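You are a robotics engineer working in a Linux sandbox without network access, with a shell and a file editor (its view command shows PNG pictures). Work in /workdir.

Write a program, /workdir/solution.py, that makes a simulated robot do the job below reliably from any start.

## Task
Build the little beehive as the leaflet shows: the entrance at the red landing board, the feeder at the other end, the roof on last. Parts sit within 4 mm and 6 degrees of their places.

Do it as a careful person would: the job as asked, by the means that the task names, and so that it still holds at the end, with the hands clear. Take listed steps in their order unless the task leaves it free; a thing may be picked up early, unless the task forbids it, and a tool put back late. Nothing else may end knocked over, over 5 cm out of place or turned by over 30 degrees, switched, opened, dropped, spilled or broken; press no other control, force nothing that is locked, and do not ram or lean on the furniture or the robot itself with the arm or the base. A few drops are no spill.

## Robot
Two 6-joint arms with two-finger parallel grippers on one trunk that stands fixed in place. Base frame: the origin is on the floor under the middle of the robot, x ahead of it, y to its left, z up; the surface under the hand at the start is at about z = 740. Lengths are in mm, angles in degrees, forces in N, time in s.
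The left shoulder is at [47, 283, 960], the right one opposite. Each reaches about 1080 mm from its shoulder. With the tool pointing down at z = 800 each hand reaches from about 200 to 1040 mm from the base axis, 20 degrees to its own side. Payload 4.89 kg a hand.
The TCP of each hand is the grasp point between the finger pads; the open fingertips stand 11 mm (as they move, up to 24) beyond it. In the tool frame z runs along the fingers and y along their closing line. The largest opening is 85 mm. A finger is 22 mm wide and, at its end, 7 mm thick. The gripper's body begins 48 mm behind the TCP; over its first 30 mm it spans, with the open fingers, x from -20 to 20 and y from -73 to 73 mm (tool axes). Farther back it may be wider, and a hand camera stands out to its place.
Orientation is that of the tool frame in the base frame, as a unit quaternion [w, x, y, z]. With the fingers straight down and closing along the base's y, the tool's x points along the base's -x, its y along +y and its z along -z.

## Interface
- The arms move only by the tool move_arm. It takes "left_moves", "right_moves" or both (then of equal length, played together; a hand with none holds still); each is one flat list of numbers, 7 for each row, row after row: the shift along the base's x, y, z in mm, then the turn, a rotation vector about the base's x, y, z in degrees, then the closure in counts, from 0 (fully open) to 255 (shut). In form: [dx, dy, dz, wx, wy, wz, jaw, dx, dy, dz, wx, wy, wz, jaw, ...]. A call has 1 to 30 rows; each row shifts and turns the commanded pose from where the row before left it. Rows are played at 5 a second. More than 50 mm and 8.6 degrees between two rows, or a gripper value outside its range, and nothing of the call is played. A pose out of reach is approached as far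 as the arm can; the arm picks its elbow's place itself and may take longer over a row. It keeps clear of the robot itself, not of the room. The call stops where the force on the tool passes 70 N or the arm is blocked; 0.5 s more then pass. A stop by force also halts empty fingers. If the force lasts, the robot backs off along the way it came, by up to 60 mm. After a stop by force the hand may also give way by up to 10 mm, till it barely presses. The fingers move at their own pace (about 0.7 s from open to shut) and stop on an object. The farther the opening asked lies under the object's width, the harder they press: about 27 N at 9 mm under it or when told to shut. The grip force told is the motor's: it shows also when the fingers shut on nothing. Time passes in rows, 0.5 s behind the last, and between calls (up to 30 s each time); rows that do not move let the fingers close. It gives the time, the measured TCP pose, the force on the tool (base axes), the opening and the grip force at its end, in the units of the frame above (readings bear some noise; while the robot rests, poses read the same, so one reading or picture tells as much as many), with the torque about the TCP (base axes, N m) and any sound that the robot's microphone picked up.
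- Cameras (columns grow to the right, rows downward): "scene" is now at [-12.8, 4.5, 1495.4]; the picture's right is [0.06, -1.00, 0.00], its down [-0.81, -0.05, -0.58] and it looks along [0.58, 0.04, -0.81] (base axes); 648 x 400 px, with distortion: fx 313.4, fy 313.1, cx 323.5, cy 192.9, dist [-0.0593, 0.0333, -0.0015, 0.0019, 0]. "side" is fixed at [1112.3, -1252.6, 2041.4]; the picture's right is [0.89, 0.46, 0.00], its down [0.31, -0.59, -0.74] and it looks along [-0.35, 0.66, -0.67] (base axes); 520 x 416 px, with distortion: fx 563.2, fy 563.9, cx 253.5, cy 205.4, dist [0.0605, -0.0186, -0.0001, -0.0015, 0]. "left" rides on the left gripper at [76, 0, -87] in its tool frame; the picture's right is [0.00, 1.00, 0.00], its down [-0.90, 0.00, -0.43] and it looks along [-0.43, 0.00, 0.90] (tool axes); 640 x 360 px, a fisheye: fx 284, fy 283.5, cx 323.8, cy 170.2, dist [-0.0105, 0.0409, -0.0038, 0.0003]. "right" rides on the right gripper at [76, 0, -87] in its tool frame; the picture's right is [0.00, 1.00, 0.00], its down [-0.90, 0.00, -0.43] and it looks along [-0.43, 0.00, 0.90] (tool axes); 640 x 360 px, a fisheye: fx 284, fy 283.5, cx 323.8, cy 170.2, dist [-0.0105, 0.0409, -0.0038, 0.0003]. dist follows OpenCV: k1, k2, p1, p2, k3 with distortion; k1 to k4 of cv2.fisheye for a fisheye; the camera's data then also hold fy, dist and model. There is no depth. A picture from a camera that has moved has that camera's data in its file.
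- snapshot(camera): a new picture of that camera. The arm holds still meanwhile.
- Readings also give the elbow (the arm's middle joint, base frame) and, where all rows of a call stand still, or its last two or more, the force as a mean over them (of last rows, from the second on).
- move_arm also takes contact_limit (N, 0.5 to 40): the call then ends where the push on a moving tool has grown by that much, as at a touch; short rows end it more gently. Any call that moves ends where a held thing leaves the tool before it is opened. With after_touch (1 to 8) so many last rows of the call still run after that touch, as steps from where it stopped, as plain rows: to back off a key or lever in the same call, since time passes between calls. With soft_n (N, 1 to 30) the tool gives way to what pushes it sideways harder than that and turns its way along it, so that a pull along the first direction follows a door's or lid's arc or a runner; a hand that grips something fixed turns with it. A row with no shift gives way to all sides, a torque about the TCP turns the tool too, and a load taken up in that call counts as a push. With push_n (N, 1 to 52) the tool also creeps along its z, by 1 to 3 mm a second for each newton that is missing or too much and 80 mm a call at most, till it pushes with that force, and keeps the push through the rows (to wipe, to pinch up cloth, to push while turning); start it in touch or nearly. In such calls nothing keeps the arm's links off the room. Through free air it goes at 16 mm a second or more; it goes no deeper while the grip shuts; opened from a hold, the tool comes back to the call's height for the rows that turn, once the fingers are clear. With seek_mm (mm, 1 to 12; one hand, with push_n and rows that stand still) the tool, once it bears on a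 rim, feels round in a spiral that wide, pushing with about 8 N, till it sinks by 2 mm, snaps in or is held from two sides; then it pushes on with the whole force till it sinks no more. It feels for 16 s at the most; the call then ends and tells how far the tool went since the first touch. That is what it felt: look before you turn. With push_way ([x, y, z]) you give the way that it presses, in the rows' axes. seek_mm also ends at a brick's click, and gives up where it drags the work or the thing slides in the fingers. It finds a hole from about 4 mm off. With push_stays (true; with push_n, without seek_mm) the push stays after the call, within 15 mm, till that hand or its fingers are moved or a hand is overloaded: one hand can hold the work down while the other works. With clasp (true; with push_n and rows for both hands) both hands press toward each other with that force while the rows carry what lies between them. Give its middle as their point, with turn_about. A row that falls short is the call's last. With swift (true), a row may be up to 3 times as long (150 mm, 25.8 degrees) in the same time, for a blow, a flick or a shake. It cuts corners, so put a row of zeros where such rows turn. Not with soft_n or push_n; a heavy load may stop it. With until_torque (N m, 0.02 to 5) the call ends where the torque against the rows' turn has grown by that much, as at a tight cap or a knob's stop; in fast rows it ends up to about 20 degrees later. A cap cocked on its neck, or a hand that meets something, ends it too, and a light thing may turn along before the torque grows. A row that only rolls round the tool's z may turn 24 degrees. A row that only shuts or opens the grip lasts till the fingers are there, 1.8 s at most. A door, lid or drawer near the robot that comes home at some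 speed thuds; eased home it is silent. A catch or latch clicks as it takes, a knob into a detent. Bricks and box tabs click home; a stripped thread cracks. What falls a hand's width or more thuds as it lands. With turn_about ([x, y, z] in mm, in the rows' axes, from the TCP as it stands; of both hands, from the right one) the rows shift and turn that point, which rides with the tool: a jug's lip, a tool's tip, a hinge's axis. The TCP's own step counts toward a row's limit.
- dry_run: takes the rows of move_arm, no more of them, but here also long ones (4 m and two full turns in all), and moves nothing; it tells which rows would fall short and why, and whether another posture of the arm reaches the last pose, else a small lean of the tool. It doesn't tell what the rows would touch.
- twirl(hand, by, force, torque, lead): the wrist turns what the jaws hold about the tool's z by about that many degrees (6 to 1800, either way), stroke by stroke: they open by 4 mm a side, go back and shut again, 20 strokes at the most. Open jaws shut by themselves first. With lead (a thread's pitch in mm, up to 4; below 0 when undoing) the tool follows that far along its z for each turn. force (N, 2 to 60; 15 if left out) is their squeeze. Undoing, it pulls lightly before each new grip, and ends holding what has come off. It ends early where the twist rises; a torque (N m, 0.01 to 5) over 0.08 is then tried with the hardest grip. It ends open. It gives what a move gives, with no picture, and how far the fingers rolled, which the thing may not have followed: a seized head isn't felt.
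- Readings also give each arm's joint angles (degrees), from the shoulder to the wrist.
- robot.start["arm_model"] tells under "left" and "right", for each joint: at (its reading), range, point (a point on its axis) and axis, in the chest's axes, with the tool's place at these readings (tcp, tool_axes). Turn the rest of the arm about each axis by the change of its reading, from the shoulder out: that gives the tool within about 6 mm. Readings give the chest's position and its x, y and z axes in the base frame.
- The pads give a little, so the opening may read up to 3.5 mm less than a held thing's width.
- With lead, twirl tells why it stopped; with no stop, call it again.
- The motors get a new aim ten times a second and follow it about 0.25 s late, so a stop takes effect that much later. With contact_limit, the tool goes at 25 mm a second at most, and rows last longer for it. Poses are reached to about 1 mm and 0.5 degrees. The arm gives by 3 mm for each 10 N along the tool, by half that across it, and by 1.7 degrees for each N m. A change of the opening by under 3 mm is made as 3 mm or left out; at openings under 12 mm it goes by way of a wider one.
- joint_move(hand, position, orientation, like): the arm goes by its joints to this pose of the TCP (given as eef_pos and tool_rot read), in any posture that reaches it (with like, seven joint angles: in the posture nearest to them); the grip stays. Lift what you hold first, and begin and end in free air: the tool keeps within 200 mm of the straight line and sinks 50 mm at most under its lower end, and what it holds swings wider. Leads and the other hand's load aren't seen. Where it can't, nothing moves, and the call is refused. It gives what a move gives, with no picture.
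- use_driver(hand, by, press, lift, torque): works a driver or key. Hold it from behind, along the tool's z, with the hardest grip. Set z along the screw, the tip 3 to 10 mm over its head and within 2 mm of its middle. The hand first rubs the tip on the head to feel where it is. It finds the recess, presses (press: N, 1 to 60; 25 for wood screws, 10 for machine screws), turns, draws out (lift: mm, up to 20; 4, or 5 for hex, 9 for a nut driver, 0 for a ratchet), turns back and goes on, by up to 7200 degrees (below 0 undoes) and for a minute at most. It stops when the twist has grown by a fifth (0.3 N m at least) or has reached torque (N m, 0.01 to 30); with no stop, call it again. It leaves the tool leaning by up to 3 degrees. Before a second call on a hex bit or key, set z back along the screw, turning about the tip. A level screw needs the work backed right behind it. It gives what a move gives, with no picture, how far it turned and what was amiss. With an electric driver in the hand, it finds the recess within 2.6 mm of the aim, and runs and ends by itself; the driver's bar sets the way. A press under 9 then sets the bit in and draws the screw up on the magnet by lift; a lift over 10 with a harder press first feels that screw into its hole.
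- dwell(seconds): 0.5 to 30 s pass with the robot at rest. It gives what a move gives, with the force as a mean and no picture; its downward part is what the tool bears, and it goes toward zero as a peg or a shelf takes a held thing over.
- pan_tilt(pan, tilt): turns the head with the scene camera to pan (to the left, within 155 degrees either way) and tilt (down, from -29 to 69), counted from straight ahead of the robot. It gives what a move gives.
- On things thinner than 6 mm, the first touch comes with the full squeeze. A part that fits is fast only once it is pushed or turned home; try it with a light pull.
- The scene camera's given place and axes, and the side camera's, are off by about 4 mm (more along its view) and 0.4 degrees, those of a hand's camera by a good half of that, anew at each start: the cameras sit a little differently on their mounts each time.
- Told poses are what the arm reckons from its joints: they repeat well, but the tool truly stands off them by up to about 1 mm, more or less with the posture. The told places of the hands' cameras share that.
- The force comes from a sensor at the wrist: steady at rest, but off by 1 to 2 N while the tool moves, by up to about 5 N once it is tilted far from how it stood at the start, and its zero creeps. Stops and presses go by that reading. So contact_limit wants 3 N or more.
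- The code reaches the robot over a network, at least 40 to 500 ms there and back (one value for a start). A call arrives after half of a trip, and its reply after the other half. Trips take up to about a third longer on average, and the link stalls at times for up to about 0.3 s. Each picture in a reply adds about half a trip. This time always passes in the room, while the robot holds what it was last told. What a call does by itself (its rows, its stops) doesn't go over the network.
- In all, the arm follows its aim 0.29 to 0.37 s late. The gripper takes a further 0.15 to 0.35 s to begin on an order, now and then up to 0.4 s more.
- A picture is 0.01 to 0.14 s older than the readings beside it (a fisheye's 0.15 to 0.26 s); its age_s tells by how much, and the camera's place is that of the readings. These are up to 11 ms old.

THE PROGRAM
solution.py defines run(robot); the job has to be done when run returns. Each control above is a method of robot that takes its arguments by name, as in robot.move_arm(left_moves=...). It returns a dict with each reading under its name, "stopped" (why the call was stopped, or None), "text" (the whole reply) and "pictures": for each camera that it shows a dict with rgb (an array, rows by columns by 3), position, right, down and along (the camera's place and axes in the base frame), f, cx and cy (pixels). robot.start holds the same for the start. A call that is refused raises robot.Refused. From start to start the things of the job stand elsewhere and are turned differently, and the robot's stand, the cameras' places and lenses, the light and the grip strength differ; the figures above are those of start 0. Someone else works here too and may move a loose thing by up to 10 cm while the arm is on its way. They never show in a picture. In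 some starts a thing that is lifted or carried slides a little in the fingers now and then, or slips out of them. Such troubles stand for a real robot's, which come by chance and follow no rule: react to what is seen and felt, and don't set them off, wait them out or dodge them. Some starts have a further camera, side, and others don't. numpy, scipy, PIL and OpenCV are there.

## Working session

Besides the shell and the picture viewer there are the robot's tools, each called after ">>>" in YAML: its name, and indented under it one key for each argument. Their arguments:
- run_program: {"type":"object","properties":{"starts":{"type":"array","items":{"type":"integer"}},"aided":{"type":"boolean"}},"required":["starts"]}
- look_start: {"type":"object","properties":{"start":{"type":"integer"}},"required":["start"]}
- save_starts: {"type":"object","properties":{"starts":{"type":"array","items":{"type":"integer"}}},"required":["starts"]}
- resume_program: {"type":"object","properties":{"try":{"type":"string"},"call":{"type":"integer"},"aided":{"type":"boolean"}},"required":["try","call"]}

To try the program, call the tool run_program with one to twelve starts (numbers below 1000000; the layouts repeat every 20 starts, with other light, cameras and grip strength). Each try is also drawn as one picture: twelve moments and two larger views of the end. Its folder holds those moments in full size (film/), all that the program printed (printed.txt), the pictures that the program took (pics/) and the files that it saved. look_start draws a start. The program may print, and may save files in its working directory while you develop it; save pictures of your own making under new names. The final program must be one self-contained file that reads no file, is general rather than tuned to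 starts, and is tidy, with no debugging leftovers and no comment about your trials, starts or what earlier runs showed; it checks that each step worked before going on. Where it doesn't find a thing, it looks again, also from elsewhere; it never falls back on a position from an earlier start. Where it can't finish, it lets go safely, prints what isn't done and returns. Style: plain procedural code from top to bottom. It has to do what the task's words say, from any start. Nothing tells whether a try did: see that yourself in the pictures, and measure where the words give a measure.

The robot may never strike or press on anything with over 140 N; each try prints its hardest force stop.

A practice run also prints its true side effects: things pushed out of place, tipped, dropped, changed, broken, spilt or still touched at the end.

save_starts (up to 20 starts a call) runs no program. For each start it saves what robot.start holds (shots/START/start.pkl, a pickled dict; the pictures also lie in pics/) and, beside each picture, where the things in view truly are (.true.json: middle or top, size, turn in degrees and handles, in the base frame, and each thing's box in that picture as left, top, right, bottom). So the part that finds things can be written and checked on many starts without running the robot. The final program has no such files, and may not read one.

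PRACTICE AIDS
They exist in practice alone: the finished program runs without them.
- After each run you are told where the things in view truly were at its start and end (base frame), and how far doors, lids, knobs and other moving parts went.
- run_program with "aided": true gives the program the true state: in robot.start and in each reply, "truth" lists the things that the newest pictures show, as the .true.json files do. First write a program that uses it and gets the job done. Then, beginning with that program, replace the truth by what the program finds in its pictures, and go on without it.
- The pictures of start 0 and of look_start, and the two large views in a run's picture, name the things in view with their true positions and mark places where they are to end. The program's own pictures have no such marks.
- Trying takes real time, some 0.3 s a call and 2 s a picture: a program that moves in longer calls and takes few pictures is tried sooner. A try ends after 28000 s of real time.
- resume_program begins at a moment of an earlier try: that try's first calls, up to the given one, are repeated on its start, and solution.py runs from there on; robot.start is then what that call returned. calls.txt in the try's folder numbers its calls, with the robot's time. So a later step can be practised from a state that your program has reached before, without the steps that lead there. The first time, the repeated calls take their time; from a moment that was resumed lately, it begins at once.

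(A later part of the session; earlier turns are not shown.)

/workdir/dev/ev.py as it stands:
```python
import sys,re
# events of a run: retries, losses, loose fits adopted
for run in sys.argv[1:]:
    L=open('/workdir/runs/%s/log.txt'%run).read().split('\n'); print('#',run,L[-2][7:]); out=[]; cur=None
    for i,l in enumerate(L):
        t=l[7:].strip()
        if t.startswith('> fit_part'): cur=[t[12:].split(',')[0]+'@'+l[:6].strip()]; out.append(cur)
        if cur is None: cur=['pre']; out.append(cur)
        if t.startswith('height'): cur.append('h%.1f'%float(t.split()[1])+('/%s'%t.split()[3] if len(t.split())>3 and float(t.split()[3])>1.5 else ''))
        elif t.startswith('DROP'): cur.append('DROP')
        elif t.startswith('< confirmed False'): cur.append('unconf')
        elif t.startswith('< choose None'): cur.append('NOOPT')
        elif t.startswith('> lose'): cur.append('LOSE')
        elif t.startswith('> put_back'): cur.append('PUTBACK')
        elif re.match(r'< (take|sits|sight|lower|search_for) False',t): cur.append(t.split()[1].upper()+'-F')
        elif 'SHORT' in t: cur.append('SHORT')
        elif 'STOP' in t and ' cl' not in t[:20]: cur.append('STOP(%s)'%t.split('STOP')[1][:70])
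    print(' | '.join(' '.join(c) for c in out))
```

>>> run_program:
  starts: [60,61,62,63,64,66,67,69,71,73,78,79]
  aided: true

```text
start 60: the program ran to its end; ended at 1137 s after 450 calls; force stops 0; side effects: none; picture: runs/021_start60/film.png
truly, at the start (base frame, mm): grooved post middle [370.0, 130.0, 810.0], turned -90.0 degrees; grooved post middle [370.0, 72.0, 810.0], turned -90.0 degrees; grooved post middle [370.0, 14.0, 810.0], turned -90.0 degrees; grooved post middle [370.0, -44.0, 810.0], turned -90.0 degrees; notched side wall middle [652.0, 318.0, 803.0], turned -90.0 degrees; notched side wall middle [610.0, 318.0, 803.0], turned -90.0 degrees; plain end wall middle [568.0, 388.0, 803.0], turned -90.0 degrees; entrance wall middle [563.0, 248.0, 803.0], turned -90.0 degrees; entrance slide middle [662.0, 104.0, 747.0], turned -134.0 degrees; syrup feeder middle [602.0, -225.0, 799.0], turned -90.0 degrees; comb frame middle [602.0, -261.0, 800.0], turned -90.0 degrees; comb frame middle [602.0, -297.0, 800.0], turned -90.0 degrees; comb frame middle [602.0, -333.0, 800.0], turned -90.0 degrees; comb frame middle [602.0, -369.0, 800.0], turned -90.0 degrees; comb frame middle [602.0, -405.0, 800.0], turned -90.0 degrees; crown board middle [406.0, -357.0, 752.0], turned -89.0 degrees
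truly, at the end (base frame, mm): grooved post middle [602.0, -108.0, 815.0], turned -90.0 degrees; grooved post middle [468.0, 128.0, 815.0], turned 90.0 degrees; grooved post middle [602.0, 128.0, 815.0], turned 0.0 degrees; grooved post middle [468.0, -108.0, 815.0], turned -178.0 degrees; notched side wall middle [468.0, 11.0, 819.0], turned 90.0 degrees; notched side wall middle [602.0, 11.0, 819.0], turned -90.0 degrees; plain end wall middle [534.0, 128.0, 819.0], turned 0.0 degrees; entrance wall middle [535.0, -112.0, 819.0], turned 0.0 degrees; entrance slide middle [535.0, -124.0, 787.0], turned 0.0 degrees; syrup feeder middle [535.0, 101.0, 827.0], turned 90.0 degrees; comb frame middle [535.0, -80.0, 828.0], turned -90.0 degrees; comb frame middle [535.0, -43.0, 828.0], turned -90.0 degrees; comb frame middle [536.0, -7.0, 828.0], turned -90.0 degrees; comb frame middle [535.0, 29.0, 828.0], turned -90.0 degrees; comb frame middle [535.0, 65.0, 828.0], turned -90.0 degrees; crown board middle [535.0, 10.0, 886.0], turned -90.0 degrees
The hive is built.

start 61: the program ran to its end; ended at 1123 s after 452 calls; force stops 0; side effects: none; picture: runs/021_start61/film.png
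truly, at the start (base frame, mm): grooved post middle [370.0, 80.0, 810.0], turned -90.0 degrees; grooved post middle [370.0, 22.0, 810.0], turned -90.0 degrees; grooved post middle [370.0, -36.0, 810.0], turned -90.0 degrees; grooved post middle [369.0, -94.0, 810.0], turned -91.0 degrees; notched side wall middle [652.0, 268.0, 803.0], turned -90.0 degrees; notched side wall middle [610.0, 268.0, 803.0], turned -90.0 degrees; plain end wall middle [568.0, 338.0, 803.0], turned -90.0 degrees; entrance wall middle [563.0, 198.0, 803.0], turned -90.0 degrees; entrance slide middle [403.0, -98.0, 759.0], turned -89.0 degrees; syrup feeder middle [602.0, -275.0, 799.0], turned -90.0 degrees; comb frame middle [602.0, -311.0, 800.0], turned -90.0 degrees; comb frame middle [602.0, -347.0, 800.0], turned -90.0 degrees; comb frame middle [602.0, -383.0, 800.0], turned -90.0 degrees; comb frame middle [602.0, -419.0, 800.0], turned -90.0 degrees; comb frame middle [602.0, -455.0, 800.0], turned -90.0 degrees; crown board middle [394.0, -401.0, 752.0], turned -93.0 degrees
truly, at the end (base frame, mm): grooved post middle [602.0, -158.0, 815.0], turned -89.0 degrees; grooved post middle [602.0, 78.0, 815.0], turned 0.0 degrees; grooved post middle [468.0, 78.0, 815.0], turned 90.0 degrees; grooved post middle [468.0, -158.0, 815.0], turned 178.0 degrees; notched side wall middle [468.0, -40.0, 819.0], turned -90.0 degrees; notched side wall middle [602.0, -40.0, 819.0], turned 90.0 degrees; plain end wall middle [534.0, 78.0, 819.0], turned 0.0 degrees; entrance wall middle [535.0, -164.0, 819.0], turned 0.0 degrees; entrance slide middle [535.0, -176.0, 787.0], turned 0.0 degrees; syrup feeder middle [535.0, 50.0, 827.0], turned 90.0 degrees; comb frame middle [536.0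, -131.0, 828.0], turned -90.0 degrees; comb frame middle [535.0, -95.0, 828.0], turned -90.0 degrees; comb frame middle [535.0, -58.0, 828.0], turned -90.0 degrees; comb frame middle [535.0, -22.0, 828.0], turned -90.0 degrees; comb frame middle [535.0, 14.0, 828.0], turned -90.0 degrees; crown board middle [535.0, -40.0, 886.0], turned -90.0 degrees
The hive is built.

start 62: the program ran to its end; ended at 1046 s after 448 calls; force stops 0; side effects: none; picture: runs/021_start62/film.png
truly, at the start (base frame, mm): grooved post middle [320.0, 30.0, 810.0], turned -90.0 degrees; grooved post middle [320.0, -28.0, 810.0], turned -90.0 degrees; grooved post middle [320.0, -86.0, 810.0], turned -90.0 degrees; grooved post middle [320.0, -144.0, 810.0], turned -90.0 degrees; notched side wall middle [602.0, 218.0, 803.0], turned -90.0 degrees; notched side wall middle [560.0, 218.0, 803.0], turned -90.0 degrees; plain end wall middle [518.0, 288.0, 803.0], turned -90.0 degrees; entrance wall middle [513.0, 148.0, 803.0], turned -90.0 degrees; entrance slide middle [635.0, -254.0, 747.0], turned -11.0 degrees; syrup feeder middle [667.0, -406.0, 787.0], turned -167.0 degrees; comb frame middle [552.0, -361.0, 800.0], turned -90.0 degrees; comb frame middle [552.0, -397.0, 800.0], turned -90.0 degrees; comb frame middle [552.0, -433.0, 800.0], turned -90.0 degrees; comb frame middle [552.0, -469.0, 800.0], turned -90.0 degrees; comb frame middle [552.0, -505.0, 800.0], turned -90.0 degrees; crown board middle [348.0, -441.0, 752.0], turned -87.0 degrees
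truly, at the end (base frame, mm): grooved post middle [552.0, -208.0, 815.0], turned -89.0 degrees; grooved post middle [552.0, 28.0, 815.0], turned 0.0 degrees; grooved post middle [418.0, 28.0, 815.0], turned 90.0 degrees; grooved post middle [418.0, -208.0, 815.0], turned 179.0 degrees; notched side wall middle [418.0, -90.0, 819.0], turned -90.0 degrees; notched side wall middle [551.0, -90.0, 819.0], turned 90.0 degrees; plain end wall middle [484.0, 28.0, 819.0], turned 0.0 degrees; entrance wall middle [485.0, -214.0, 819.0], turned 0.0 degrees; entrance slide middle [484.0, -226.0, 787.0], turned 0.0 degrees; syrup feeder middle [484.0, 1.0, 827.0], turned 90.0 degrees; comb frame middle [485.0, -72.0, 828.0], turned -90.0 degrees; comb frame middle [485.0, -144.0, 828.0], turned -90.0 degrees; comb frame middle [485.0, -108.0, 828.0], turned -90.0 degrees; comb frame middle [486.0, -36.0, 828.0], turned -90.0 degrees; comb frame middle [485.0, -180.0, 828.0], turned -90.0 degrees; crown board middle [485.0, -90.0, 886.0], turned -90.0 degrees
The hive is built.

start 63: the program ran to its end; ended at 1376 s after 641 calls; force stops 0; side effects: none; picture: runs/021_start63/film.png
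truly, at the start (base frame, mm): grooved post middle [270.0, 130.0, 810.0], turned -90.0 degrees; grooved post middle [270.0, 72.0, 810.0], turned -90.0 degrees; grooved post middle [270.0, 14.0, 810.0], turned -90.0 degrees; grooved post middle [270.0, -44.0, 810.0], turned -90.0 degrees; notched side wall middle [552.0, 318.0, 803.0], turned -90.0 degrees; notched side wall middle [510.0, 318.0, 803.0], turned -90.0 degrees; plain end wall middle [468.0, 388.0, 803.0], turned -90.0 degrees; entrance wall middle [463.0, 248.0, 803.0], turned -90.0 degrees; entrance slide middle [270.0, -86.0, 781.0], turned 0.0 degrees; syrup feeder middle [502.0, -225.0, 799.0], turned -90.0 degrees; comb frame middle [502.0, -261.0, 800.0], turned -90.0 degrees; comb frame middle [502.0, -297.0, 800.0], turned -90.0 degrees; comb frame middle [502.0, -333.0, 800.0], turned -90.0 degrees; comb frame middle [502.0, -369.0, 800.0], turned -90.0 degrees; comb frame middle [502.0, -405.0, 800.0], turned -90.0 degrees; crown board middle [295.0, -348.0, 752.0], turned -93.0 degrees
truly, at the end (base frame, mm): grooved post middle [357.0, 129.0, 778.0], turned -117.0 degrees; grooved post middle [502.0, -109.0, 816.0], turned -90.0 degrees; grooved post middle [503.0, 127.0, 816.0], turned 0.0 degrees; grooved post middle [310.0, 65.0, 776.0], turned 0.0 degrees; notched side wall middle [552.0, 318.0, 803.0], turned -90.0 degrees; notched side wall middle [510.0, 318.0, 803.0], turned -90.0 degrees; plain end wall middle [468.0, 388.0, 803.0], turned -90.0 degrees; entrance wall middle [463.0, 248.0, 803.0], turned -90.0 degrees; entrance slide middle [270.0, -86.0, 781.0], turned 0.0 degrees; syrup feeder middle [502.0, -225.0, 799.0], turned -90.0 degrees; comb frame middle [502.0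, -261.0, 800.0], turned -90.0 degrees; comb frame middle [502.0, -297.0, 800.0], turned -90.0 degrees; comb frame middle [502.0, -333.0, 800.0], turned -90.0 degrees; comb frame middle [502.0, -369.0, 800.0], turned -90.0 degrees; comb frame middle [502.0, -405.0, 800.0], turned -90.0 degrees; crown board middle [295.0, -348.0, 752.0], turned -93.0 degrees
Not fitted: post, post, side wall, side wall, plain wall, entrance wall, slide, feeder, frame, frame, frame, frame, frame, crown board, cork, roof

start 64: the program ran to its end; ended at 938 s after 361 calls; force stops 0; side effects: none; picture: runs/021_start64/film.png
truly, at the start (base frame, mm): grooved post middle [470.0, 130.0, 810.0], turned -90.0 degrees; grooved post middle [470.0, 72.0, 810.0], turned -90.0 degrees; grooved post middle [470.0, 14.0, 810.0], turned -90.0 degrees; grooved post middle [470.0, -44.0, 810.0], turned -90.0 degrees; notched side wall middle [752.0, 318.0, 803.0], turned -90.0 degrees; notched side wall middle [710.0, 318.0, 803.0], turned -90.0 degrees; plain end wall middle [668.0, 388.0, 803.0], turned -90.0 degrees; entrance wall middle [663.0, 248.0, 803.0], turned -90.0 degrees; entrance slide middle [470.0, -86.0, 781.0], turned 0.0 degrees; syrup feeder middle [702.0, -225.0, 799.0], turned -90.0 degrees; comb frame middle [702.0, -261.0, 800.0], turned -90.0 degrees; comb frame middle [702.0, -297.0, 800.0], turned -90.0 degrees; comb frame middle [702.0, -333.0, 800.0], turned -90.0 degrees; comb frame middle [702.0, -369.0, 800.0], turned -90.0 degrees; comb frame middle [702.0, -405.0, 800.0], turned -90.0 degrees; crown board middle [507.0, -315.0, 752.0], turned -95.0 degrees
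truly, at the end (base frame, mm): grooved post middle [702.0, -108.0, 816.0], turned -90.0 degrees; grooved post middle [702.0, 128.0, 815.0], turned 0.0 degrees; grooved post middle [568.0, 128.0, 815.0], turned 90.0 degrees; grooved post middle [568.0, -108.0, 816.0], turned 180.0 degrees; notched side wall middle [567.0, 10.0, 819.0], turned -90.0 degrees; notched side wall middle [702.0, 11.0, 819.0], turned 90.0 degrees; plain end wall middle [668.0, 388.0, 803.0], turned -90.0 degrees; entrance wall middle [663.0, 248.0, 803.0], turned -90.0 degrees; entrance slide middle [470.0, -86.0, 781.0], turned 0.0 degrees; syrup feeder middle [702.0, -225.0, 799.0], turned -90.0 degrees; comb frame middle [702.0, -261.0, 800.0], turned -90.0 degrees; comb frame middle [702.0, -297.0, 800.0], turned -90.0 degrees; comb frame middle [702.0, -333.0, 800.0], turned -90.0 degrees; comb frame middle [702.0, -369.0, 800.0], turned -90.0 degrees; comb frame middle [702.0, -405.0, 800.0], turned -90.0 degrees; crown board middle [507.0, -315.0, 752.0], turned -95.0 degrees
Not fitted: plain wall, entrance wall, slide, feeder, frame, frame, frame, frame, frame, crown board, cork, roof

start 66: the program ran to its end; ended at 973 s after 425 calls; force stops 0; side effects: none; picture: runs/021_start66/film.png
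truly, at the start (base frame, mm): grooved post middle [320.0, 130.0, 810.0], turned -90.0 degrees; grooved post middle [320.0, 72.0, 810.0], turned -90.0 degrees; grooved post middle [320.0, 14.0, 810.0], turned -90.0 degrees; grooved post middle [320.0, -44.0, 810.0], turned -90.0 degrees; notched side wall middle [602.0, 318.0, 803.0], turned -90.0 degrees; notched side wall middle [560.0, 318.0, 803.0], turned -90.0 degrees; plain end wall middle [518.0, 388.0, 803.0], turned -90.0 degrees; entrance wall middle [513.0, 248.0, 803.0], turned -90.0 degrees; entrance slide middle [320.0, -86.0, 781.0], turned 0.0 degrees; syrup feeder middle [552.0, -225.0, 799.0], turned -90.0 degrees; comb frame middle [552.0, -261.0, 800.0], turned -90.0 degrees; comb frame middle [552.0, -297.0, 800.0], turned -90.0 degrees; comb frame middle [552.0, -333.0, 800.0], turned -90.0 degrees; comb frame middle [552.0, -369.0, 800.0], turned -90.0 degrees; comb frame middle [552.0, -405.0, 800.0], turned -90.0 degrees; crown board middle [355.0, -329.0, 752.0], turned -84.0 degrees
truly, at the end (base frame, mm): grooved post middle [552.0, -108.0, 815.0], turned -89.0 degrees; grooved post middle [418.0, 128.0, 815.0], turned 90.0 degrees; grooved post middle [552.0, 128.0, 815.0], turned 0.0 degrees; grooved post middle [418.0, -108.0, 815.0], turned 180.0 degrees; notched side wall middle [418.0, 11.0, 819.0], turned 90.0 degrees; notched side wall middle [552.0, 11.0, 819.0], turned 90.0 degrees; plain end wall middle [485.0, 128.0, 819.0], turned 0.0 degrees; entrance wall middle [484.0, -112.0, 819.0], turned 0.0 degrees; entrance slide middle [484.0, -124.0, 787.0], turned 0.0 degrees; syrup feeder middle [485.0, 102.0, 827.0], turned 90.0 degrees; comb frame middle [485.0,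 -79.0, 828.0], turned -90.0 degrees; comb frame middle [486.0, -43.0, 828.0], turned -90.0 degrees; comb frame middle [485.0, -6.0, 828.0], turned -90.0 degrees; comb frame middle [485.0, 30.0, 828.0], turned -90.0 degrees; crown board middle [485.0, 11.0, 886.0], turned -90.0 degrees; cork bung middle [485.0, 12.0, 885.0], turned -123.0 degrees
The hive is built.

start 67: the program ran to its end; ended at 1011 s after 436 calls; force stops 0; side effects: none; picture: runs/021_start67/film.png
truly, at the start (base frame, mm): grooved post middle [320.0, 30.0, 810.0], turned -90.0 degrees; grooved post middle [320.0, -28.0, 810.0], turned -90.0 degrees; grooved post middle [320.0, -86.0, 810.0], turned -90.0 degrees; grooved post middle [320.0, -144.0, 810.0], turned -90.0 degrees; notched side wall middle [602.0, 218.0, 803.0], turned -90.0 degrees; notched side wall middle [560.0, 218.0, 803.0], turned -90.0 degrees; plain end wall middle [518.0, 288.0, 803.0], turned -90.0 degrees; entrance wall middle [513.0, 148.0, 803.0], turned -90.0 degrees; entrance slide middle [320.0, -186.0, 781.0], turned 0.0 degrees; syrup feeder middle [552.0, -325.0, 799.0], turned -90.0 degrees; comb frame middle [552.0, -361.0, 800.0], turned -90.0 degrees; comb frame middle [552.0, -397.0, 800.0], turned -90.0 degrees; comb frame middle [552.0, -433.0, 800.0], turned -90.0 degrees; comb frame middle [552.0, -469.0, 800.0], turned -90.0 degrees; comb frame middle [552.0, -505.0, 800.0], turned -90.0 degrees; crown board middle [346.0, -427.0, 752.0], turned -87.0 degrees
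truly, at the end (base frame, mm): grooved post middle [418.0, -208.0, 815.0], turned 180.0 degrees; grooved post middle [418.0, 28.0, 815.0], turned 90.0 degrees; grooved post middle [552.0, 28.0, 815.0], turned 0.0 degrees; grooved post middle [552.0, -208.0, 815.0], turned -89.0 degrees; notched side wall middle [417.0, -90.0, 819.0], turned 90.0 degrees; notched side wall middle [551.0, -90.0, 819.0], turned -90.0 degrees; plain end wall middle [484.0, 27.0, 819.0], turned 0.0 degrees; entrance wall middle [485.0, -212.0, 819.0], turned 0.0 degrees; entrance slide middle [486.0, -224.0, 787.0], turned 0.0 degrees; syrup feeder middle [484.0, 0.0, 827.0], turned 90.0 degrees; comb frame middle [485.0, -179.0, 828.0], turned -90.0 degrees; comb frame middle [485.0, -144.0, 828.0], turned -90.0 degrees; comb frame middle [485.0, -108.0, 828.0], turned -90.0 degrees; comb frame middle [485.0, -72.0, 828.0], turned -90.0 degrees; comb frame middle [484.0, -36.0, 828.0], turned -90.0 degrees; crown board middle [486.0, -90.0, 886.0], turned -90.0 degrees
The hive is built.

start 69: the program ran to its end; ended at 1060 s after 454 calls; force stops 0; side effects: none; picture: runs/021_start69/film.png
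truly, at the start (base frame, mm): grooved post middle [470.0, 130.0, 810.0], turned -90.0 degrees; grooved post middle [470.0, 72.0, 810.0], turned -90.0 degrees; grooved post middle [470.0, 14.0, 810.0], turned -90.0 degrees; grooved post middle [470.0, -44.0, 810.0], turned -90.0 degrees; notched side wall middle [752.0, 318.0, 803.0], turned -90.0 degrees; notched side wall middle [710.0, 318.0, 803.0], turned -90.0 degrees; plain end wall middle [668.0, 388.0, 803.0], turned -90.0 degrees; entrance wall middle [663.0, 248.0, 803.0], turned -90.0 degrees; entrance slide middle [499.0, 203.0, 747.0], turned 144.0 degrees; syrup feeder middle [702.0, -225.0, 799.0], turned -90.0 degrees; comb frame middle [702.0, -261.0, 800.0], turned -90.0 degrees; comb frame middle [702.0, -297.0, 800.0], turned -90.0 degrees; comb frame middle [702.0, -333.0, 800.0], turned -90.0 degrees; comb frame middle [702.0, -369.0, 800.0], turned -90.0 degrees; comb frame middle [702.0, -405.0, 800.0], turned -90.0 degrees; crown board middle [531.0, -382.0, 752.0], turned -91.0 degrees
truly, at the end (base frame, mm): grooved post middle [568.0, -108.0, 815.0], turned -178.0 degrees; grooved post middle [568.0, 129.0, 815.0], turned 90.0 degrees; grooved post middle [702.0, 129.0, 815.0], turned 0.0 degrees; grooved post middle [702.0, -108.0, 815.0], turned -92.0 degrees; notched side wall middle [568.0, 11.0, 819.0], turned -90.0 degrees; notched side wall middle [702.0, 11.0, 819.0], turned -90.0 degrees; plain end wall middle [635.0, 128.0, 819.0], turned 0.0 degrees; entrance wall middle [635.0, -112.0, 819.0], turned 0.0 degrees; entrance slide middle [636.0, -124.0, 787.0], turned 0.0 degrees; syrup feeder middle [635.0, 102.0, 827.0], turned 90.0 degrees; comb frame middle [635.0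, -80.0, 828.0], turned -90.0 degrees; comb frame middle [635.0, -43.0, 828.0], turned -90.0 degrees; comb frame middle [635.0, -7.0, 828.0], turned -90.0 degrees; comb frame middle [635.0, 29.0, 828.0], turned -90.0 degrees; comb frame middle [635.0, 65.0, 828.0], turned -90.0 degrees; crown board middle [635.0, 11.0, 886.0], turned -90.0 degrees
The hive is built.

start 71: the program ran to its end; ended at 902 s after 356 calls; force stops 0; side effects: none; picture: runs/021_start71/film.png
truly, at the start (base frame, mm): grooved post middle [270.0, 230.0, 810.0], turned -90.0 degrees; grooved post middle [270.0, 172.0, 810.0], turned -90.0 degrees; grooved post middle [270.0, 114.0, 810.0], turned -90.0 degrees; grooved post middle [270.0, 56.0, 810.0], turned -90.0 degrees; notched side wall middle [552.0, 418.0, 803.0], turned -90.0 degrees; notched side wall middle [510.0, 418.0, 803.0], turned -90.0 degrees; plain end wall middle [468.0, 488.0, 803.0], turned -90.0 degrees; entrance wall middle [463.0, 348.0, 803.0], turned -90.0 degrees; entrance slide middle [591.0, 128.0, 747.0], turned -178.0 degrees; syrup feeder middle [502.0, -125.0, 799.0], turned -90.0 degrees; comb frame middle [502.0, -161.0, 800.0], turned -90.0 degrees; comb frame middle [502.0, -197.0, 800.0], turned -90.0 degrees; comb frame middle [502.0, -233.0, 800.0], turned -90.0 degrees; comb frame middle [502.0, -269.0, 800.0], turned -90.0 degrees; comb frame middle [502.0, -305.0, 800.0], turned -90.0 degrees; crown board middle [300.0, -245.0, 752.0], turned -84.0 degrees
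truly, at the end (base frame, mm): grooved post middle [502.0, 228.0, 815.0], turned -1.0 degrees; grooved post middle [368.0, 228.0, 815.0], turned 90.0 degrees; grooved post middle [368.0, -8.0, 816.0], turned -180.0 degrees; grooved post middle [502.0, -8.0, 816.0], turned -90.0 degrees; notched side wall middle [368.0, 110.0, 819.0], turned -90.0 degrees; notched side wall middle [502.0, 110.0, 819.0], turned 90.0 degrees; plain end wall middle [434.0, 229.0, 819.0], turned 0.0 degrees; entrance wall middle [435.0, -13.0, 819.0], turned 0.0 degrees; entrance slide middle [433.0, -80.0, 763.0], turned -6.0 degrees; syrup feeder middle [502.0, -125.0, 799.0], turned -90.0 degrees; comb frame middle [502.0, -161.0, 800.0], turned -90.0 degrees; comb frame middle [502.0, -197.0, 800.0], turned -90.0 degrees; comb frame middle [502.0, -233.0, 800.0], turned -90.0 degrees; comb frame middle [502.0, -269.0, 800.0], turned -90.0 degrees; comb frame middle [502.0, -305.0, 800.0], turned -90.0 degrees; crown board middle [300.0, -245.0, 752.0], turned -84.0 degrees
Not fitted: slide, feeder, frame, frame, frame, frame, frame, crown board, cork, roof

start 73: the program ran to its end; ended at 1180 s after 459 calls; force stops 0; side effects: none; picture: runs/021_start73/film.png
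truly, at the start (base frame, mm): grooved post middle [270.0, 230.0, 810.0], turned -90.0 degrees; grooved post middle [270.0, 172.0, 810.0], turned -90.0 degrees; grooved post middle [270.0, 114.0, 810.0], turned -90.0 degrees; grooved post middle [270.0, 56.0, 810.0], turned -90.0 degrees; notched side wall middle [552.0, 418.0, 803.0], turned -90.0 degrees; notched side wall middle [510.0, 418.0, 803.0], turned -90.0 degrees; plain end wall middle [468.0, 488.0, 803.0], turned -90.0 degrees; entrance wall middle [463.0, 348.0, 803.0], turned -90.0 degrees; entrance slide middle [270.0, 14.0, 781.0], turned 0.0 degrees; syrup feeder middle [502.0, -125.0, 799.0], turned -90.0 degrees; comb frame middle [502.0, -161.0, 800.0], turned -90.0 degrees; comb frame middle [502.0, -197.0, 800.0], turned -90.0 degrees; comb frame middle [502.0, -233.0, 800.0], turned -90.0 degrees; comb frame middle [502.0, -269.0, 800.0], turned -90.0 degrees; comb frame middle [502.0, -305.0, 800.0], turned -90.0 degrees; crown board middle [315.0, -225.0, 752.0], turned -87.0 degrees
truly, at the end (base frame, mm): grooved post middle [503.0, 228.0, 815.0], turned 0.0 degrees; grooved post middle [502.0, -8.0, 815.0], turned -91.0 degrees; grooved post middle [368.0, 228.0, 815.0], turned 90.0 degrees; grooved post middle [368.0, -8.0, 815.0], turned -179.0 degrees; notched side wall middle [368.0, 111.0, 819.0], turned -90.0 degrees; notched side wall middle [502.0, 111.0, 819.0], turned -90.0 degrees; plain end wall middle [435.0, 228.0, 819.0], turned 0.0 degrees; entrance wall middle [435.0, -12.0, 819.0], turned 0.0 degrees; entrance slide middle [435.0, -24.0, 787.0], turned 0.0 degrees; syrup feeder middle [435.0, 201.0, 827.0], turned 90.0 degrees; comb frame middle [435.0, 21.0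, 828.0], turned -90.0 degrees; comb frame middle [435.0, 57.0, 828.0], turned -90.0 degrees; comb frame middle [435.0, 93.0, 828.0], turned -90.0 degrees; comb frame middle [436.0, 129.0, 828.0], turned -90.0 degrees; comb frame middle [435.0, 165.0, 828.0], turned -90.0 degrees; crown board middle [434.0, 111.0, 886.0], turned -90.0 degrees
The hive is built.

start 78: the program ran to its end; ended at 1070 s after 436 calls; force stops 0; side effects: none; picture: runs/021_start78/film.png
truly, at the start (base frame, mm): grooved post middle [370.0, 80.0, 810.0], turned -90.0 degrees; grooved post middle [370.0, 22.0, 810.0], turned -90.0 degrees; grooved post middle [370.0, -36.0, 810.0], turned -90.0 degrees; grooved post middle [370.0, -94.0, 810.0], turned -90.0 degrees; notched side wall middle [652.0, 268.0, 803.0], turned -90.0 degrees; notched side wall middle [610.0, 268.0, 803.0], turned -90.0 degrees; plain end wall middle [568.0, 338.0, 803.0], turned -90.0 degrees; entrance wall middle [563.0, 198.0, 803.0], turned -90.0 degrees; entrance slide middle [370.0, -136.0, 781.0], turned 0.0 degrees; syrup feeder middle [602.0, -275.0, 799.0], turned -90.0 degrees; comb frame middle [602.0, -311.0, 800.0], turned -90.0 degrees; comb frame middle [602.0, -347.0, 800.0], turned -90.0 degrees; comb frame middle [602.0, -383.0, 800.0], turned -90.0 degrees; comb frame middle [602.0, -419.0, 800.0], turned -90.0 degrees; comb frame middle [602.0, -455.0, 800.0], turned -90.0 degrees; crown board middle [418.0, -412.0, 752.0], turned -88.0 degrees
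truly, at the end (base frame, mm): grooved post middle [468.0, -158.0, 815.0], turned 179.0 degrees; grooved post middle [468.0, 78.0, 815.0], turned 90.0 degrees; grooved post middle [602.0, 78.0, 815.0], turned 0.0 degrees; grooved post middle [602.0, -158.0, 815.0], turned -89.0 degrees; notched side wall middle [468.0, -40.0, 819.0], turned -90.0 degrees; notched side wall middle [602.0, -40.0, 819.0], turned 90.0 degrees; plain end wall middle [535.0, 78.0, 819.0], turned 0.0 degrees; entrance wall middle [534.0, -163.0, 819.0], turned 0.0 degrees; entrance slide middle [535.0, -174.0, 787.0], turned 0.0 degrees; syrup feeder middle [535.0, 51.0, 827.0], turned 90.0 degrees; comb frame middle [535.0, 14.0, 828.0], turned -90.0 degrees; comb frame middle [535.0, -21.0, 828.0], turned -90.0 degrees; comb frame middle [535.0, -94.0, 828.0], turned -90.0 degrees; comb frame middle [535.0, -58.0, 828.0], turned -90.0 degrees; comb frame middle [534.0, -130.0, 828.0], turned -90.0 degrees; crown board middle [535.0, -39.0, 886.0], turned -90.0 degrees
The hive is built.

start 79: the program ran to its end; ended at 1807 s after 640 calls; force stops 1, the hardest at 83 N; side effects: none; picture: runs/021_start79/film.png
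truly, at the start (base frame, mm): grooved post middle [370.0, 130.0, 810.0], turned -90.0 degrees; grooved post middle [370.0, 72.0, 810.0], turned -90.0 degrees; grooved post middle [370.0, 14.0, 810.0], turned -90.0 degrees; grooved post middle [370.0, -44.0, 810.0], turned -90.0 degrees; notched side wall middle [652.0, 318.0, 803.0], turned -90.0 degrees; notched side wall middle [610.0, 318.0, 803.0], turned -90.0 degrees; plain end wall middle [568.0, 388.0, 803.0], turned -90.0 degrees; entrance wall middle [563.0, 248.0, 803.0], turned -90.0 degrees; entrance slide middle [370.0, -86.0, 781.0], turned 0.0 degrees; syrup feeder middle [706.0, -208.0, 787.0], turned 175.0 degrees; comb frame middle [602.0, -261.0, 800.0], turned -90.0 degrees; comb frame middle [602.0, -297.0, 800.0], turned -90.0 degrees; comb frame middle [602.0, -333.0, 800.0], turned -90.0 degrees; comb frame middle [602.0, -369.0, 800.0], turned -90.0 degrees; comb frame middle [602.0, -405.0, 800.0], turned -90.0 degrees; crown board middle [415.0, -355.0, 752.0], turned -91.0 degrees
truly, at the end (base frame, mm): grooved post middle [709.0, -91.0, 762.0], turned -74.0 degrees; grooved post middle [629.0, -109.0, 816.0], turned -81.0 degrees; grooved post middle [601.0, 125.0, 816.0], turned 7.0 degrees; grooved post middle [468.0, 108.0, 816.0], turned 97.0 degrees; notched side wall middle [652.0, 318.0, 803.0], turned -90.0 degrees; notched side wall middle [610.0, 318.0, 803.0], turned -90.0 degrees; plain end wall middle [568.0, 388.0, 803.0], turned -90.0 degrees; entrance wall middle [563.0, 248.0, 803.0], turned -90.0 degrees; entrance slide middle [370.0, -86.0, 781.0], turned 0.0 degrees; syrup feeder middle [706.0, -208.0, 787.0], turned 175.0 degrees; comb frame middle [602.0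, -261.0, 800.0], turned -90.0 degrees; comb frame middle [602.0, -297.0, 800.0], turned -90.0 degrees; comb frame middle [602.0, -333.0, 800.0], turned -90.0 degrees; comb frame middle [602.0, -369.0, 800.0], turned -90.0 degrees; comb frame middle [602.0, -405.0, 800.0], turned -90.0 degrees; crown board middle [415.0, -355.0, 752.0], turned -91.0 degrees
Not fitted: post, side wall, side wall, plain wall, entrance wall, slide, feeder, frame, frame, frame, frame, frame, crown board, cork, roof
```

```bash
cd /workdir; python dev/ev.py 021_start63 021_start64 021_start71 021_start79 021_start60 021_start61 021_start73 | cut -c1-1500
```

```text
# 021_start63  END real 1705 cpu 207
pre NOOPT NOOPT NOOPT | post@82.9 STOP( row 5 (left hand): the held thing left the tool; the commanded pose i) LOWER-F LOSE SHORT SHORT h6.7 h-1.4 | post@393.7 h5.4 h-0.0 | post@450.7 h43.8 h43.8 h43.7 h43.9 h43.9 h44.0 LOWER-F h43.5 h43.5 h43.4 h43.3 h43.4 h43.4 LOWER-F PUTBACK h43.8 h43.8 h43.8 h43.8 h43.7 h43.6 LOWER-F h43.2 h43.3 h43.3 h43.4 h43.4 h43.4 LOWER-F STOP( row 15 (left hand): the held thing left the tool; the commanded pose ) PUTBACK LOSE TAKE-F NOOPT LOSE h43.1 h43.0 h42.8 h42.8 h42.5 h42.6 LOWER-F h42.5 h42.2 h42.5 h42.4 h42.1 h42.7 LOWER-F PUTBACK h42.7 h42.6 h42.5 h42.6 h42.5 h42.7 LOWER-F h42.3 h42.0 h42.1 h42.2 h41.9 h42.3 LOWER-F PUTBACK
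# 021_start64  END real 1057 cpu 158
pre NOOPT NOOPT NOOPT | post@81.5 h5.7 h-0.3 | post@149.5 h6.2 h-0.3 | post@199.7 h5.1 h-0.3 | post@249.1 h5.8 h-0.2 | side wall@296.0 h99.8 h-1.0 | side wall@345.5 h100.6 h-1.0 | plain wall@395.0 LOSE TAKE-F LOSE SEARCH_FOR-F TAKE-F SEARCH_FOR-F
# 021_start71  END real 1054 cpu 81
pre NOOPT NOOPT | post@130.1 h6.0 h-0.2 | post@180.4 h5.4 h-0.1 | post@227.1 h6.2 h-0.1 | post@278.6 h5.4 h-0.4 | side wall@330.2 h10.1 h2.8 h100.5 h-0.6 | side wall@417.4 h100.5 h-0.2 | plain wall@468.2 h100.9 h-1.6 | entrance wall@516.1 h100.5 h0.1 | slide@565.7 NOOPT NOOPT NOOPT h25.6 h25.3 h25.1 h23.6 SITS-F LOSE NOOPT NOOPT NOOPT NOOPT LOSE NOOPT NOOPT NOOPT NOOPT LOSE NOOPT NOOPT NOOPT NOOPT LOSE NOOPT NOOPT NOOPT NOOPT LOSE NOOPT NOOPT NOOPT NOOPT LOSE
# 021_start79  END real 1843 cpu 327
pre NOOPT NOOPT NOOPT | post@91.8 h6.0 h-0.5 SITS-F LOSE SEARCH_FOR-F STOP( row 19 (left hand): the force on the tool passed its limit at 83 N (t) h113.2 h113.2 h113.3 h113.5 h113.2 h113.3 LOWER-F h6.3 h-3.3 SITS-F LOSE h13.0 h13.1 h13.6 h13.6 h13.3 h13.7 LOWER-F h12.6 h13.1 h13.2 h12.9 h13.1 h13.1 LOWER-F PUTBACK h13.7 h13.5 h13.6 h13.0 h13.4 h13.4 LOWER-F h12.8 h12.4 h12.9 h12.1 h11.2 h10.8 h-1.8 | post@1208.6 h6.1 h-0.1 | post@1281.7 h6.0 h0.2 | post@1335.9 NOOPT LOSE NOOPT LOSE NOOPT LOSE NOOPT LOSE NOOPT LOSE NOOPT LOSE
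# 021_start60  END real 1332 cpu 97
pre NOOPT NOOPT | post@137.5 h5.9 h-0.5 | post@192.5 h6.7 h-0.3 | post@247.0 h5.8 h-0.6 | post@305.1 h5.9 h-0.1 | side wall@355.9 h9.8 h8.7 h99.9 h-0.5 | side wall@451.1 h100.0 h-0.1 | plain wall@504.2 h99.8 h-0.8 | entrance wall@560.0 h100.4 h0.5 | slide@612.9 NOOPT NOOPT NOOPT h22.1 h1.7 | feeder@687.6 h0.7 h0.8 | frame@742.3 h5.5 h5.3 | frame@787.2 h5.7 h5.7 | frame@833.1 h0.1 h-0.4 | frame@881.1 h-0.2 h-0.3 | frame@928.7 h1.1 h-0.2 | crown board@976.1 h0.4 h-0.5 | cork@1020.2 h4.7 h0.9 | roof@1065.2 h20.1 h-0.9
# 021_start61  END real 1269 cpu 95
pre NOOPT NOOPT | post@133.7 h5.5 h0.2 | post@186.7 h6.2 h0.1 | post@240.8 h6.8 h0.6 | post@293.9 h6.0 h-0.5 | side wall@347.3 h9.9 h8.9 h100.6 h-0.2 | side wall@435.6 h99.7 h-0.3 | plain wall@488.5 h100.9 h-0.6 | entrance wall@543.0 h99.6 h0.8 | slide@594.0 NOOPT NOOPT NOOPT h22.0 h-0.5 | feeder@667.4 h0.7 h0.3 | frame@720.3 h6.8 h4.4 | frame@768.5 h5.5 h5.5 | frame@813.2 h-0.2 h-0.3 | frame@860.7 h0.3 h-0.3 | frame@906.8 h0.5 h-0.9 | crown board@953.2 h-0.4 h-0.8 | cork@996.0 h2.7 h-0.4 | roof@1047.5 h19.4 h0.5
# 021_start73  END real 1293 cpu 96
pre NOOPT NOOPT NOOPT | post@92.5 h6.0 h0.2 | post@166.1 h6.2 h-0.3 | post@219.0 h5.8 h-0.0 | post@273.8 h6.0 h0.1 | side wall@326.2 h100.1 h-0.8 | side wall@382.4 h99.9 h-0.9 | plain wall@434.1 h100.0 h-1.4 | entrance wall@491.5 h100.2 h0.5 | slide@545.4 NOOPT NOOPT NOOPT h22.1 h1.4 | feeder@597.9 h0.9 h0.9 | frame@658.2 h6.0 h4.7 | frame@726.2 h5.6 h5.6 | frame@772.9 h0.2 h0.0 | frame@823.2 h0.2 h0.1 | frame@872.5 h0.9 h0.2 | crown board@920.6 h0.3 h-0.1 | cork@966.0 h3.4 h0.6 | roof@1014.6 STOP( row 8 (left hand): the held thing left the tool; the commanded pose i) LOWER-F LOSE SHORT h19.7 h0.4
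```

```bash
cd /workdir; awk '$1>82 && $1<470' runs/021_start63/log.txt | grep -v "^ *[0-9.]* *\(\. \|best \|fit \|[<>] sight\|[<>] park\|> find\|> choose\)" | cut -c1-220 | grep -v "LOOK [0-9]* [a-z]* $" | head -70
```

```text
  82.9   < find_leaflet (leaflet[608.9, 46.1, 743.3, -29.8, 0.1, -84.4]m0.42)
  82.9   < find (post[269.7, 14.2, 757.6, -0.1, 0.1, -90.1]m0.56, post[269.5, 130.4, 757.4, -0.1, 0.2, -91.0]m0.55, post[269.4, -44.1, 757.6, -0.2, -0.2, -89.5]m0.54, post[269.6, 72.1, 757.4, -0.2, 0.1, -91.0]m0.52)
  82.9   < find (plain wall[468.1, 387.8, 746.5, -0.4, -0.1, 90.3]m0.57)
  82.9   < find (entrance wall[468.4, 248.2, 747.8, -0.1, 0.0, -89.9]m0.53)
  82.9   < find (side wall[510.1, 318.2, 746.8, 0.1, -0.0, 89.9]m0.46, side wall[551.4, 318.0, 746.7, 0.4, 0.0, 90.0]m0.45)
  82.9   < find (frame[502.0, -332.7, 753.4, -0.0, 0.0, -0.2]m0.66, frame[501.9, -297.2, 753.2, -0.1, -0.1, -0.0]m0.65, frame[501.9, -369.2, 753.1, -0.1, 0.0, -0.1]m0.64, frame[501.9, -260.5, 753.4, 0.0, -0.1, 0.0]m0.62,
  82.9   < find (feeder[502.2, -225.6, 750.9, 0.4, -0.0, -179.9]m0.56)
  82.9   < find (crown board[295.1, -348.3, 739.0, 0.0, -0.1, 86.9]m0.62)
  82.9   < find (roof[338.9, 341.3, 739.6, 0.4, 0.0, -91.1]m0.61)
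  82.9   < find (cork[233.8, -159.2, 739.4, 0.1, 0.1, -170.0]m0.64)
  82.9   < find (slide[270.4, -77.7, 758.0, 0.4, -0.4, 0.2]m0.58)
  82.9   < find_post_rack (post rack[270.2, -77.0, 757.3, 0.0, -0.0, -90.0]m0.49)
  82.9  < survey None
  82.9  < choose None
  82.9  < choose None
  82.9  < choose None
  82.9  > fit_part (post, [118.0, 67.0, 0.0, 0.0, 0.0, 0.0])
  82.9   < choose (left, post[269.5, 130.4, 757.4, -0.1, 0.2, -91.0]m0.55, grip[0.0, -0.0, 93.9, 180.0, 0.0, -0.0], [118.0, 67.0, 0.0, 0.0, 0.0, 0.0])
  82.9   > take (left, post[269.5, 130.4, 757.4, -0.1, 0.2, -91.0]m0.55, grip[0.0, -0.0, 93.9, 180.0, 0.0, -0.0])
 127.3   < take True post[0.8, 0.0, 93.3, 180.0, 0.0, -0.0]m0.56
 127.3   > deliver (post[0.8, 0.0, 93.3, 180.0, 0.0, -0.0]m0.56, floor[435.1, 10.0, 763.9, 0.0, 0.0, -89.9], [118.0, 67.0, 0.0, 0.0, 0.0, 0.0])
 127.3    > lower (post[0.8, 0.0, 93.3, 180.0, 0.0, -0.0]m0.56, floor[435.1, 10.0, 763.9, 0.0, 0.0, -89.9], [118.0, 67.0, 0.0, 0.0, 0.0, 0.0])
 128.9      LOOK 20 left TRUE grooved post off [10.2, -24.6, -128.2] yaw 12.3 tilt 15
 128.9    < lower False
 128.9    > lose (post[0.8, 0.0, 93.3, 180.0, 0.0, -0.0]m0.56)
 128.9     > search_for (post, [270.0, 130.6, 901.7, 0.2, 0.1, -90.3])
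 141.1      < find (post[270.6, -17.4, 760.0, -2.1, 0.2, 2.2]m0.44, post[177.7, -125.9, 748.2, 89.2, -9.4, 179.6]m0.41, post[182.9, 266.8, 763.1, 85.3, -75.5, 4.7]m0.40, post[265.0, 143.1, 755.3, 16.1, 0.6, 23.0]m0.28)
 285.5      < find (post[179.5, 531.5, 763.2, 84.5, -81.9, 5.6]m0.53, post[270.1, -17.3, 758.3, -1.5, -1.0, 0.2]m0.44, post[228.3, -418.6, 776.0, 91.3, -8.8, 86.6]m0.36, post[213.7, -369.9, 789.7, 92.0, 9.5, 86.1]m0.36)
 326.8     < search_for True
 326.8    < lose None
 326.8   < deliver False
 334.4    DRY-F right [181.5, 426.1, 776.5, -168.6, -43.1, 82.1] [487.8, -107.5, 869.2, -180.0, 45.0, 180.0]
 334.4    DRY-F right [181.5, 426.1, 776.5, 168.6, 43.1, -97.9] [487.8, -107.5, 869.2, 180.0, -45.0, -0.0]
 334.4    DRY-F right [181.9, 430.1, 779.3, -170.6, -28.4, 85.5] [484.8, -107.5, 865.3, -180.0, 60.0, 180.0]
 334.4    DRY-F right [181.9, 430.1, 779.3, 170.6, 28.4, -94.5] [484.8, -107.5, 865.3, 180.0, -60.0, -0.0]
 336.4   < choose (left, post[269.6, 72.1, 757.4, -0.2, 0.1, -91.0]m0.52, grip[0.0, -0.0, 93.9, 180.0, 0.0, -0.0], [118.0, 67.0, 0.0, 0.0, 0.0, 0.0])
 336.4   > measure_hive (left)
 349.6   < measure_hive None
 349.6   > take (left, post[269.6, 72.1, 757.4, -0.2, 0.1, -91.0]m0.52, grip[0.0, -0.0, 93.9, 180.0, 0.0, -0.0])
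 368.9   < take True post[-0.4, 0.0, 93.9, 180.0, 0.0, -0.0]m0.32
 368.9   > deliver (post[-0.4, 0.0, 93.9, 180.0, 0.0, -0.0]m0.32, floor[435.1, 10.1, 763.8, -0.0, -0.0, -90.0], [118.0, 67.0, 0.0, 0.0, 0.0, 0.0])
 368.9    > lower (post[-0.4, 0.0, 93.9, 180.0, 0.0, -0.0]m0.32, floor[435.1, 10.1, 763.8, -0.0, -0.0, -90.0], [118.0, 67.0, 0.0, 0.0, 0.0, 0.0])
 374.2      LOOK 48 left TRUE grooved post off [-0.1, 0.8, 1.1] yaw 0.0 tilt 1
 377.1      LOOK 49 left TRUE grooved post off [-0.2, -2.0, 2.0] yaw 0.0 tilt 1
 383.3      LOOK 50 left TRUE grooved post off [-0.2, -1.4, 2.1] yaw 0.0 tilt 1
 383.3     height 6.65 lean 0.1
 386.6     height -1.35 lean 0.1
 386.6    < lower True
 386.6    > let_go (post[-3.5, -0.2, 95.1, -179.8, -0.2, 0.0]m0.32)
 393.7    < let_go None
 393.7    > sits (left, post[502.6, -107.5, 762.4, -0.0, 0.1, -90.0]m0.32, floor[435.1, 10.3, 763.8, 0.0, 0.0, -90.0])
 393.7    < sits True post[502.4, -107.6, 763.2, 0.1, -0.0, -89.9]m0.45
 393.7   < deliver True
 393.7  < fit_part True
 393.7  > fit_part (post, [-118.0, 67.0, 0.0, 0.0, 0.0, 90.0])
 400.9    DRY-F right [181.5, 426.1, 776.5, 168.6, 43.1, -97.9] [502.2, 114.5, 869.1, 180.0, -45.0, 90.0]
 400.9    DRY-F right [181.5, 426.1, 776.5, -168.6, -43.1, 82.1] [502.2, 114.5, 869.1, -180.0, 45.0, -90.0]
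 400.9    DRY-F right [181.9, 430.1, 779.3, 170.6, 28.4, -94.5] [502.2, 111.5, 865.2, 180.0, -60.0, 90.0]
 400.9    DRY-F right [181.9, 430.1, 779.3, -170.6, -28.4, 85.5] [502.2, 111.5, 865.2, -180.0, 60.0, -90.0]
 402.9   < choose (left, post[269.7, 14.2, 757.6, -0.1, 0.1, -90.1]m0.56, grip[-0.0, 0.0, 93.9, 180.0, 0.0, 180.0], [-118.0, 67.0, 0.0, 0.0, 0.0, 90.0])
 402.9   > take (left, post[269.7, 14.2, 757.6, -0.1, 0.1, -90.1]m0.56, grip[-0.0, 0.0, 93.9, 180.0, 0.0, 180.0])
 421.0   < take True post[-0.0, 0.0, 93.5, 180.0, 0.0, 180.0]m0.61
 421.0   > deliver (post[-0.0, 0.0, 93.5, 180.0, 0.0, 180.0]m0.61, floor[435.2, 9.9, 763.8, 0.0, 0.0, -90.0], [-118.0, 67.0, 0.0, 0.0, 0.0, 90.0])
 421.0    > lower (post[-0.0, 0.0, 93.5, 180.0, 0.0, 180.0]m0.61, floor[435.2, 9.9, 763.8, 0.0, 0.0, -90.0], [-118.0, 67.0, 0.0, 0.0, 0.0, 90.0])
 426.4      LOOK 53 left TRUE grooved post off [0.4, 0.4, 0.4] yaw 0.2 tilt 1
 434.1      LOOK 54 left TRUE grooved post off [-0.2, 0.1, 0.3] yaw -0.3 tilt 0
 440.6      LOOK 55 left TRUE grooved post off [-0.8, -0.1, 0.3] yaw 0.3 tilt 1
 440.6     height 5.36 lean 0.3
 443.7     height -0.04 lean 0.2
 443.7    < lower True
```

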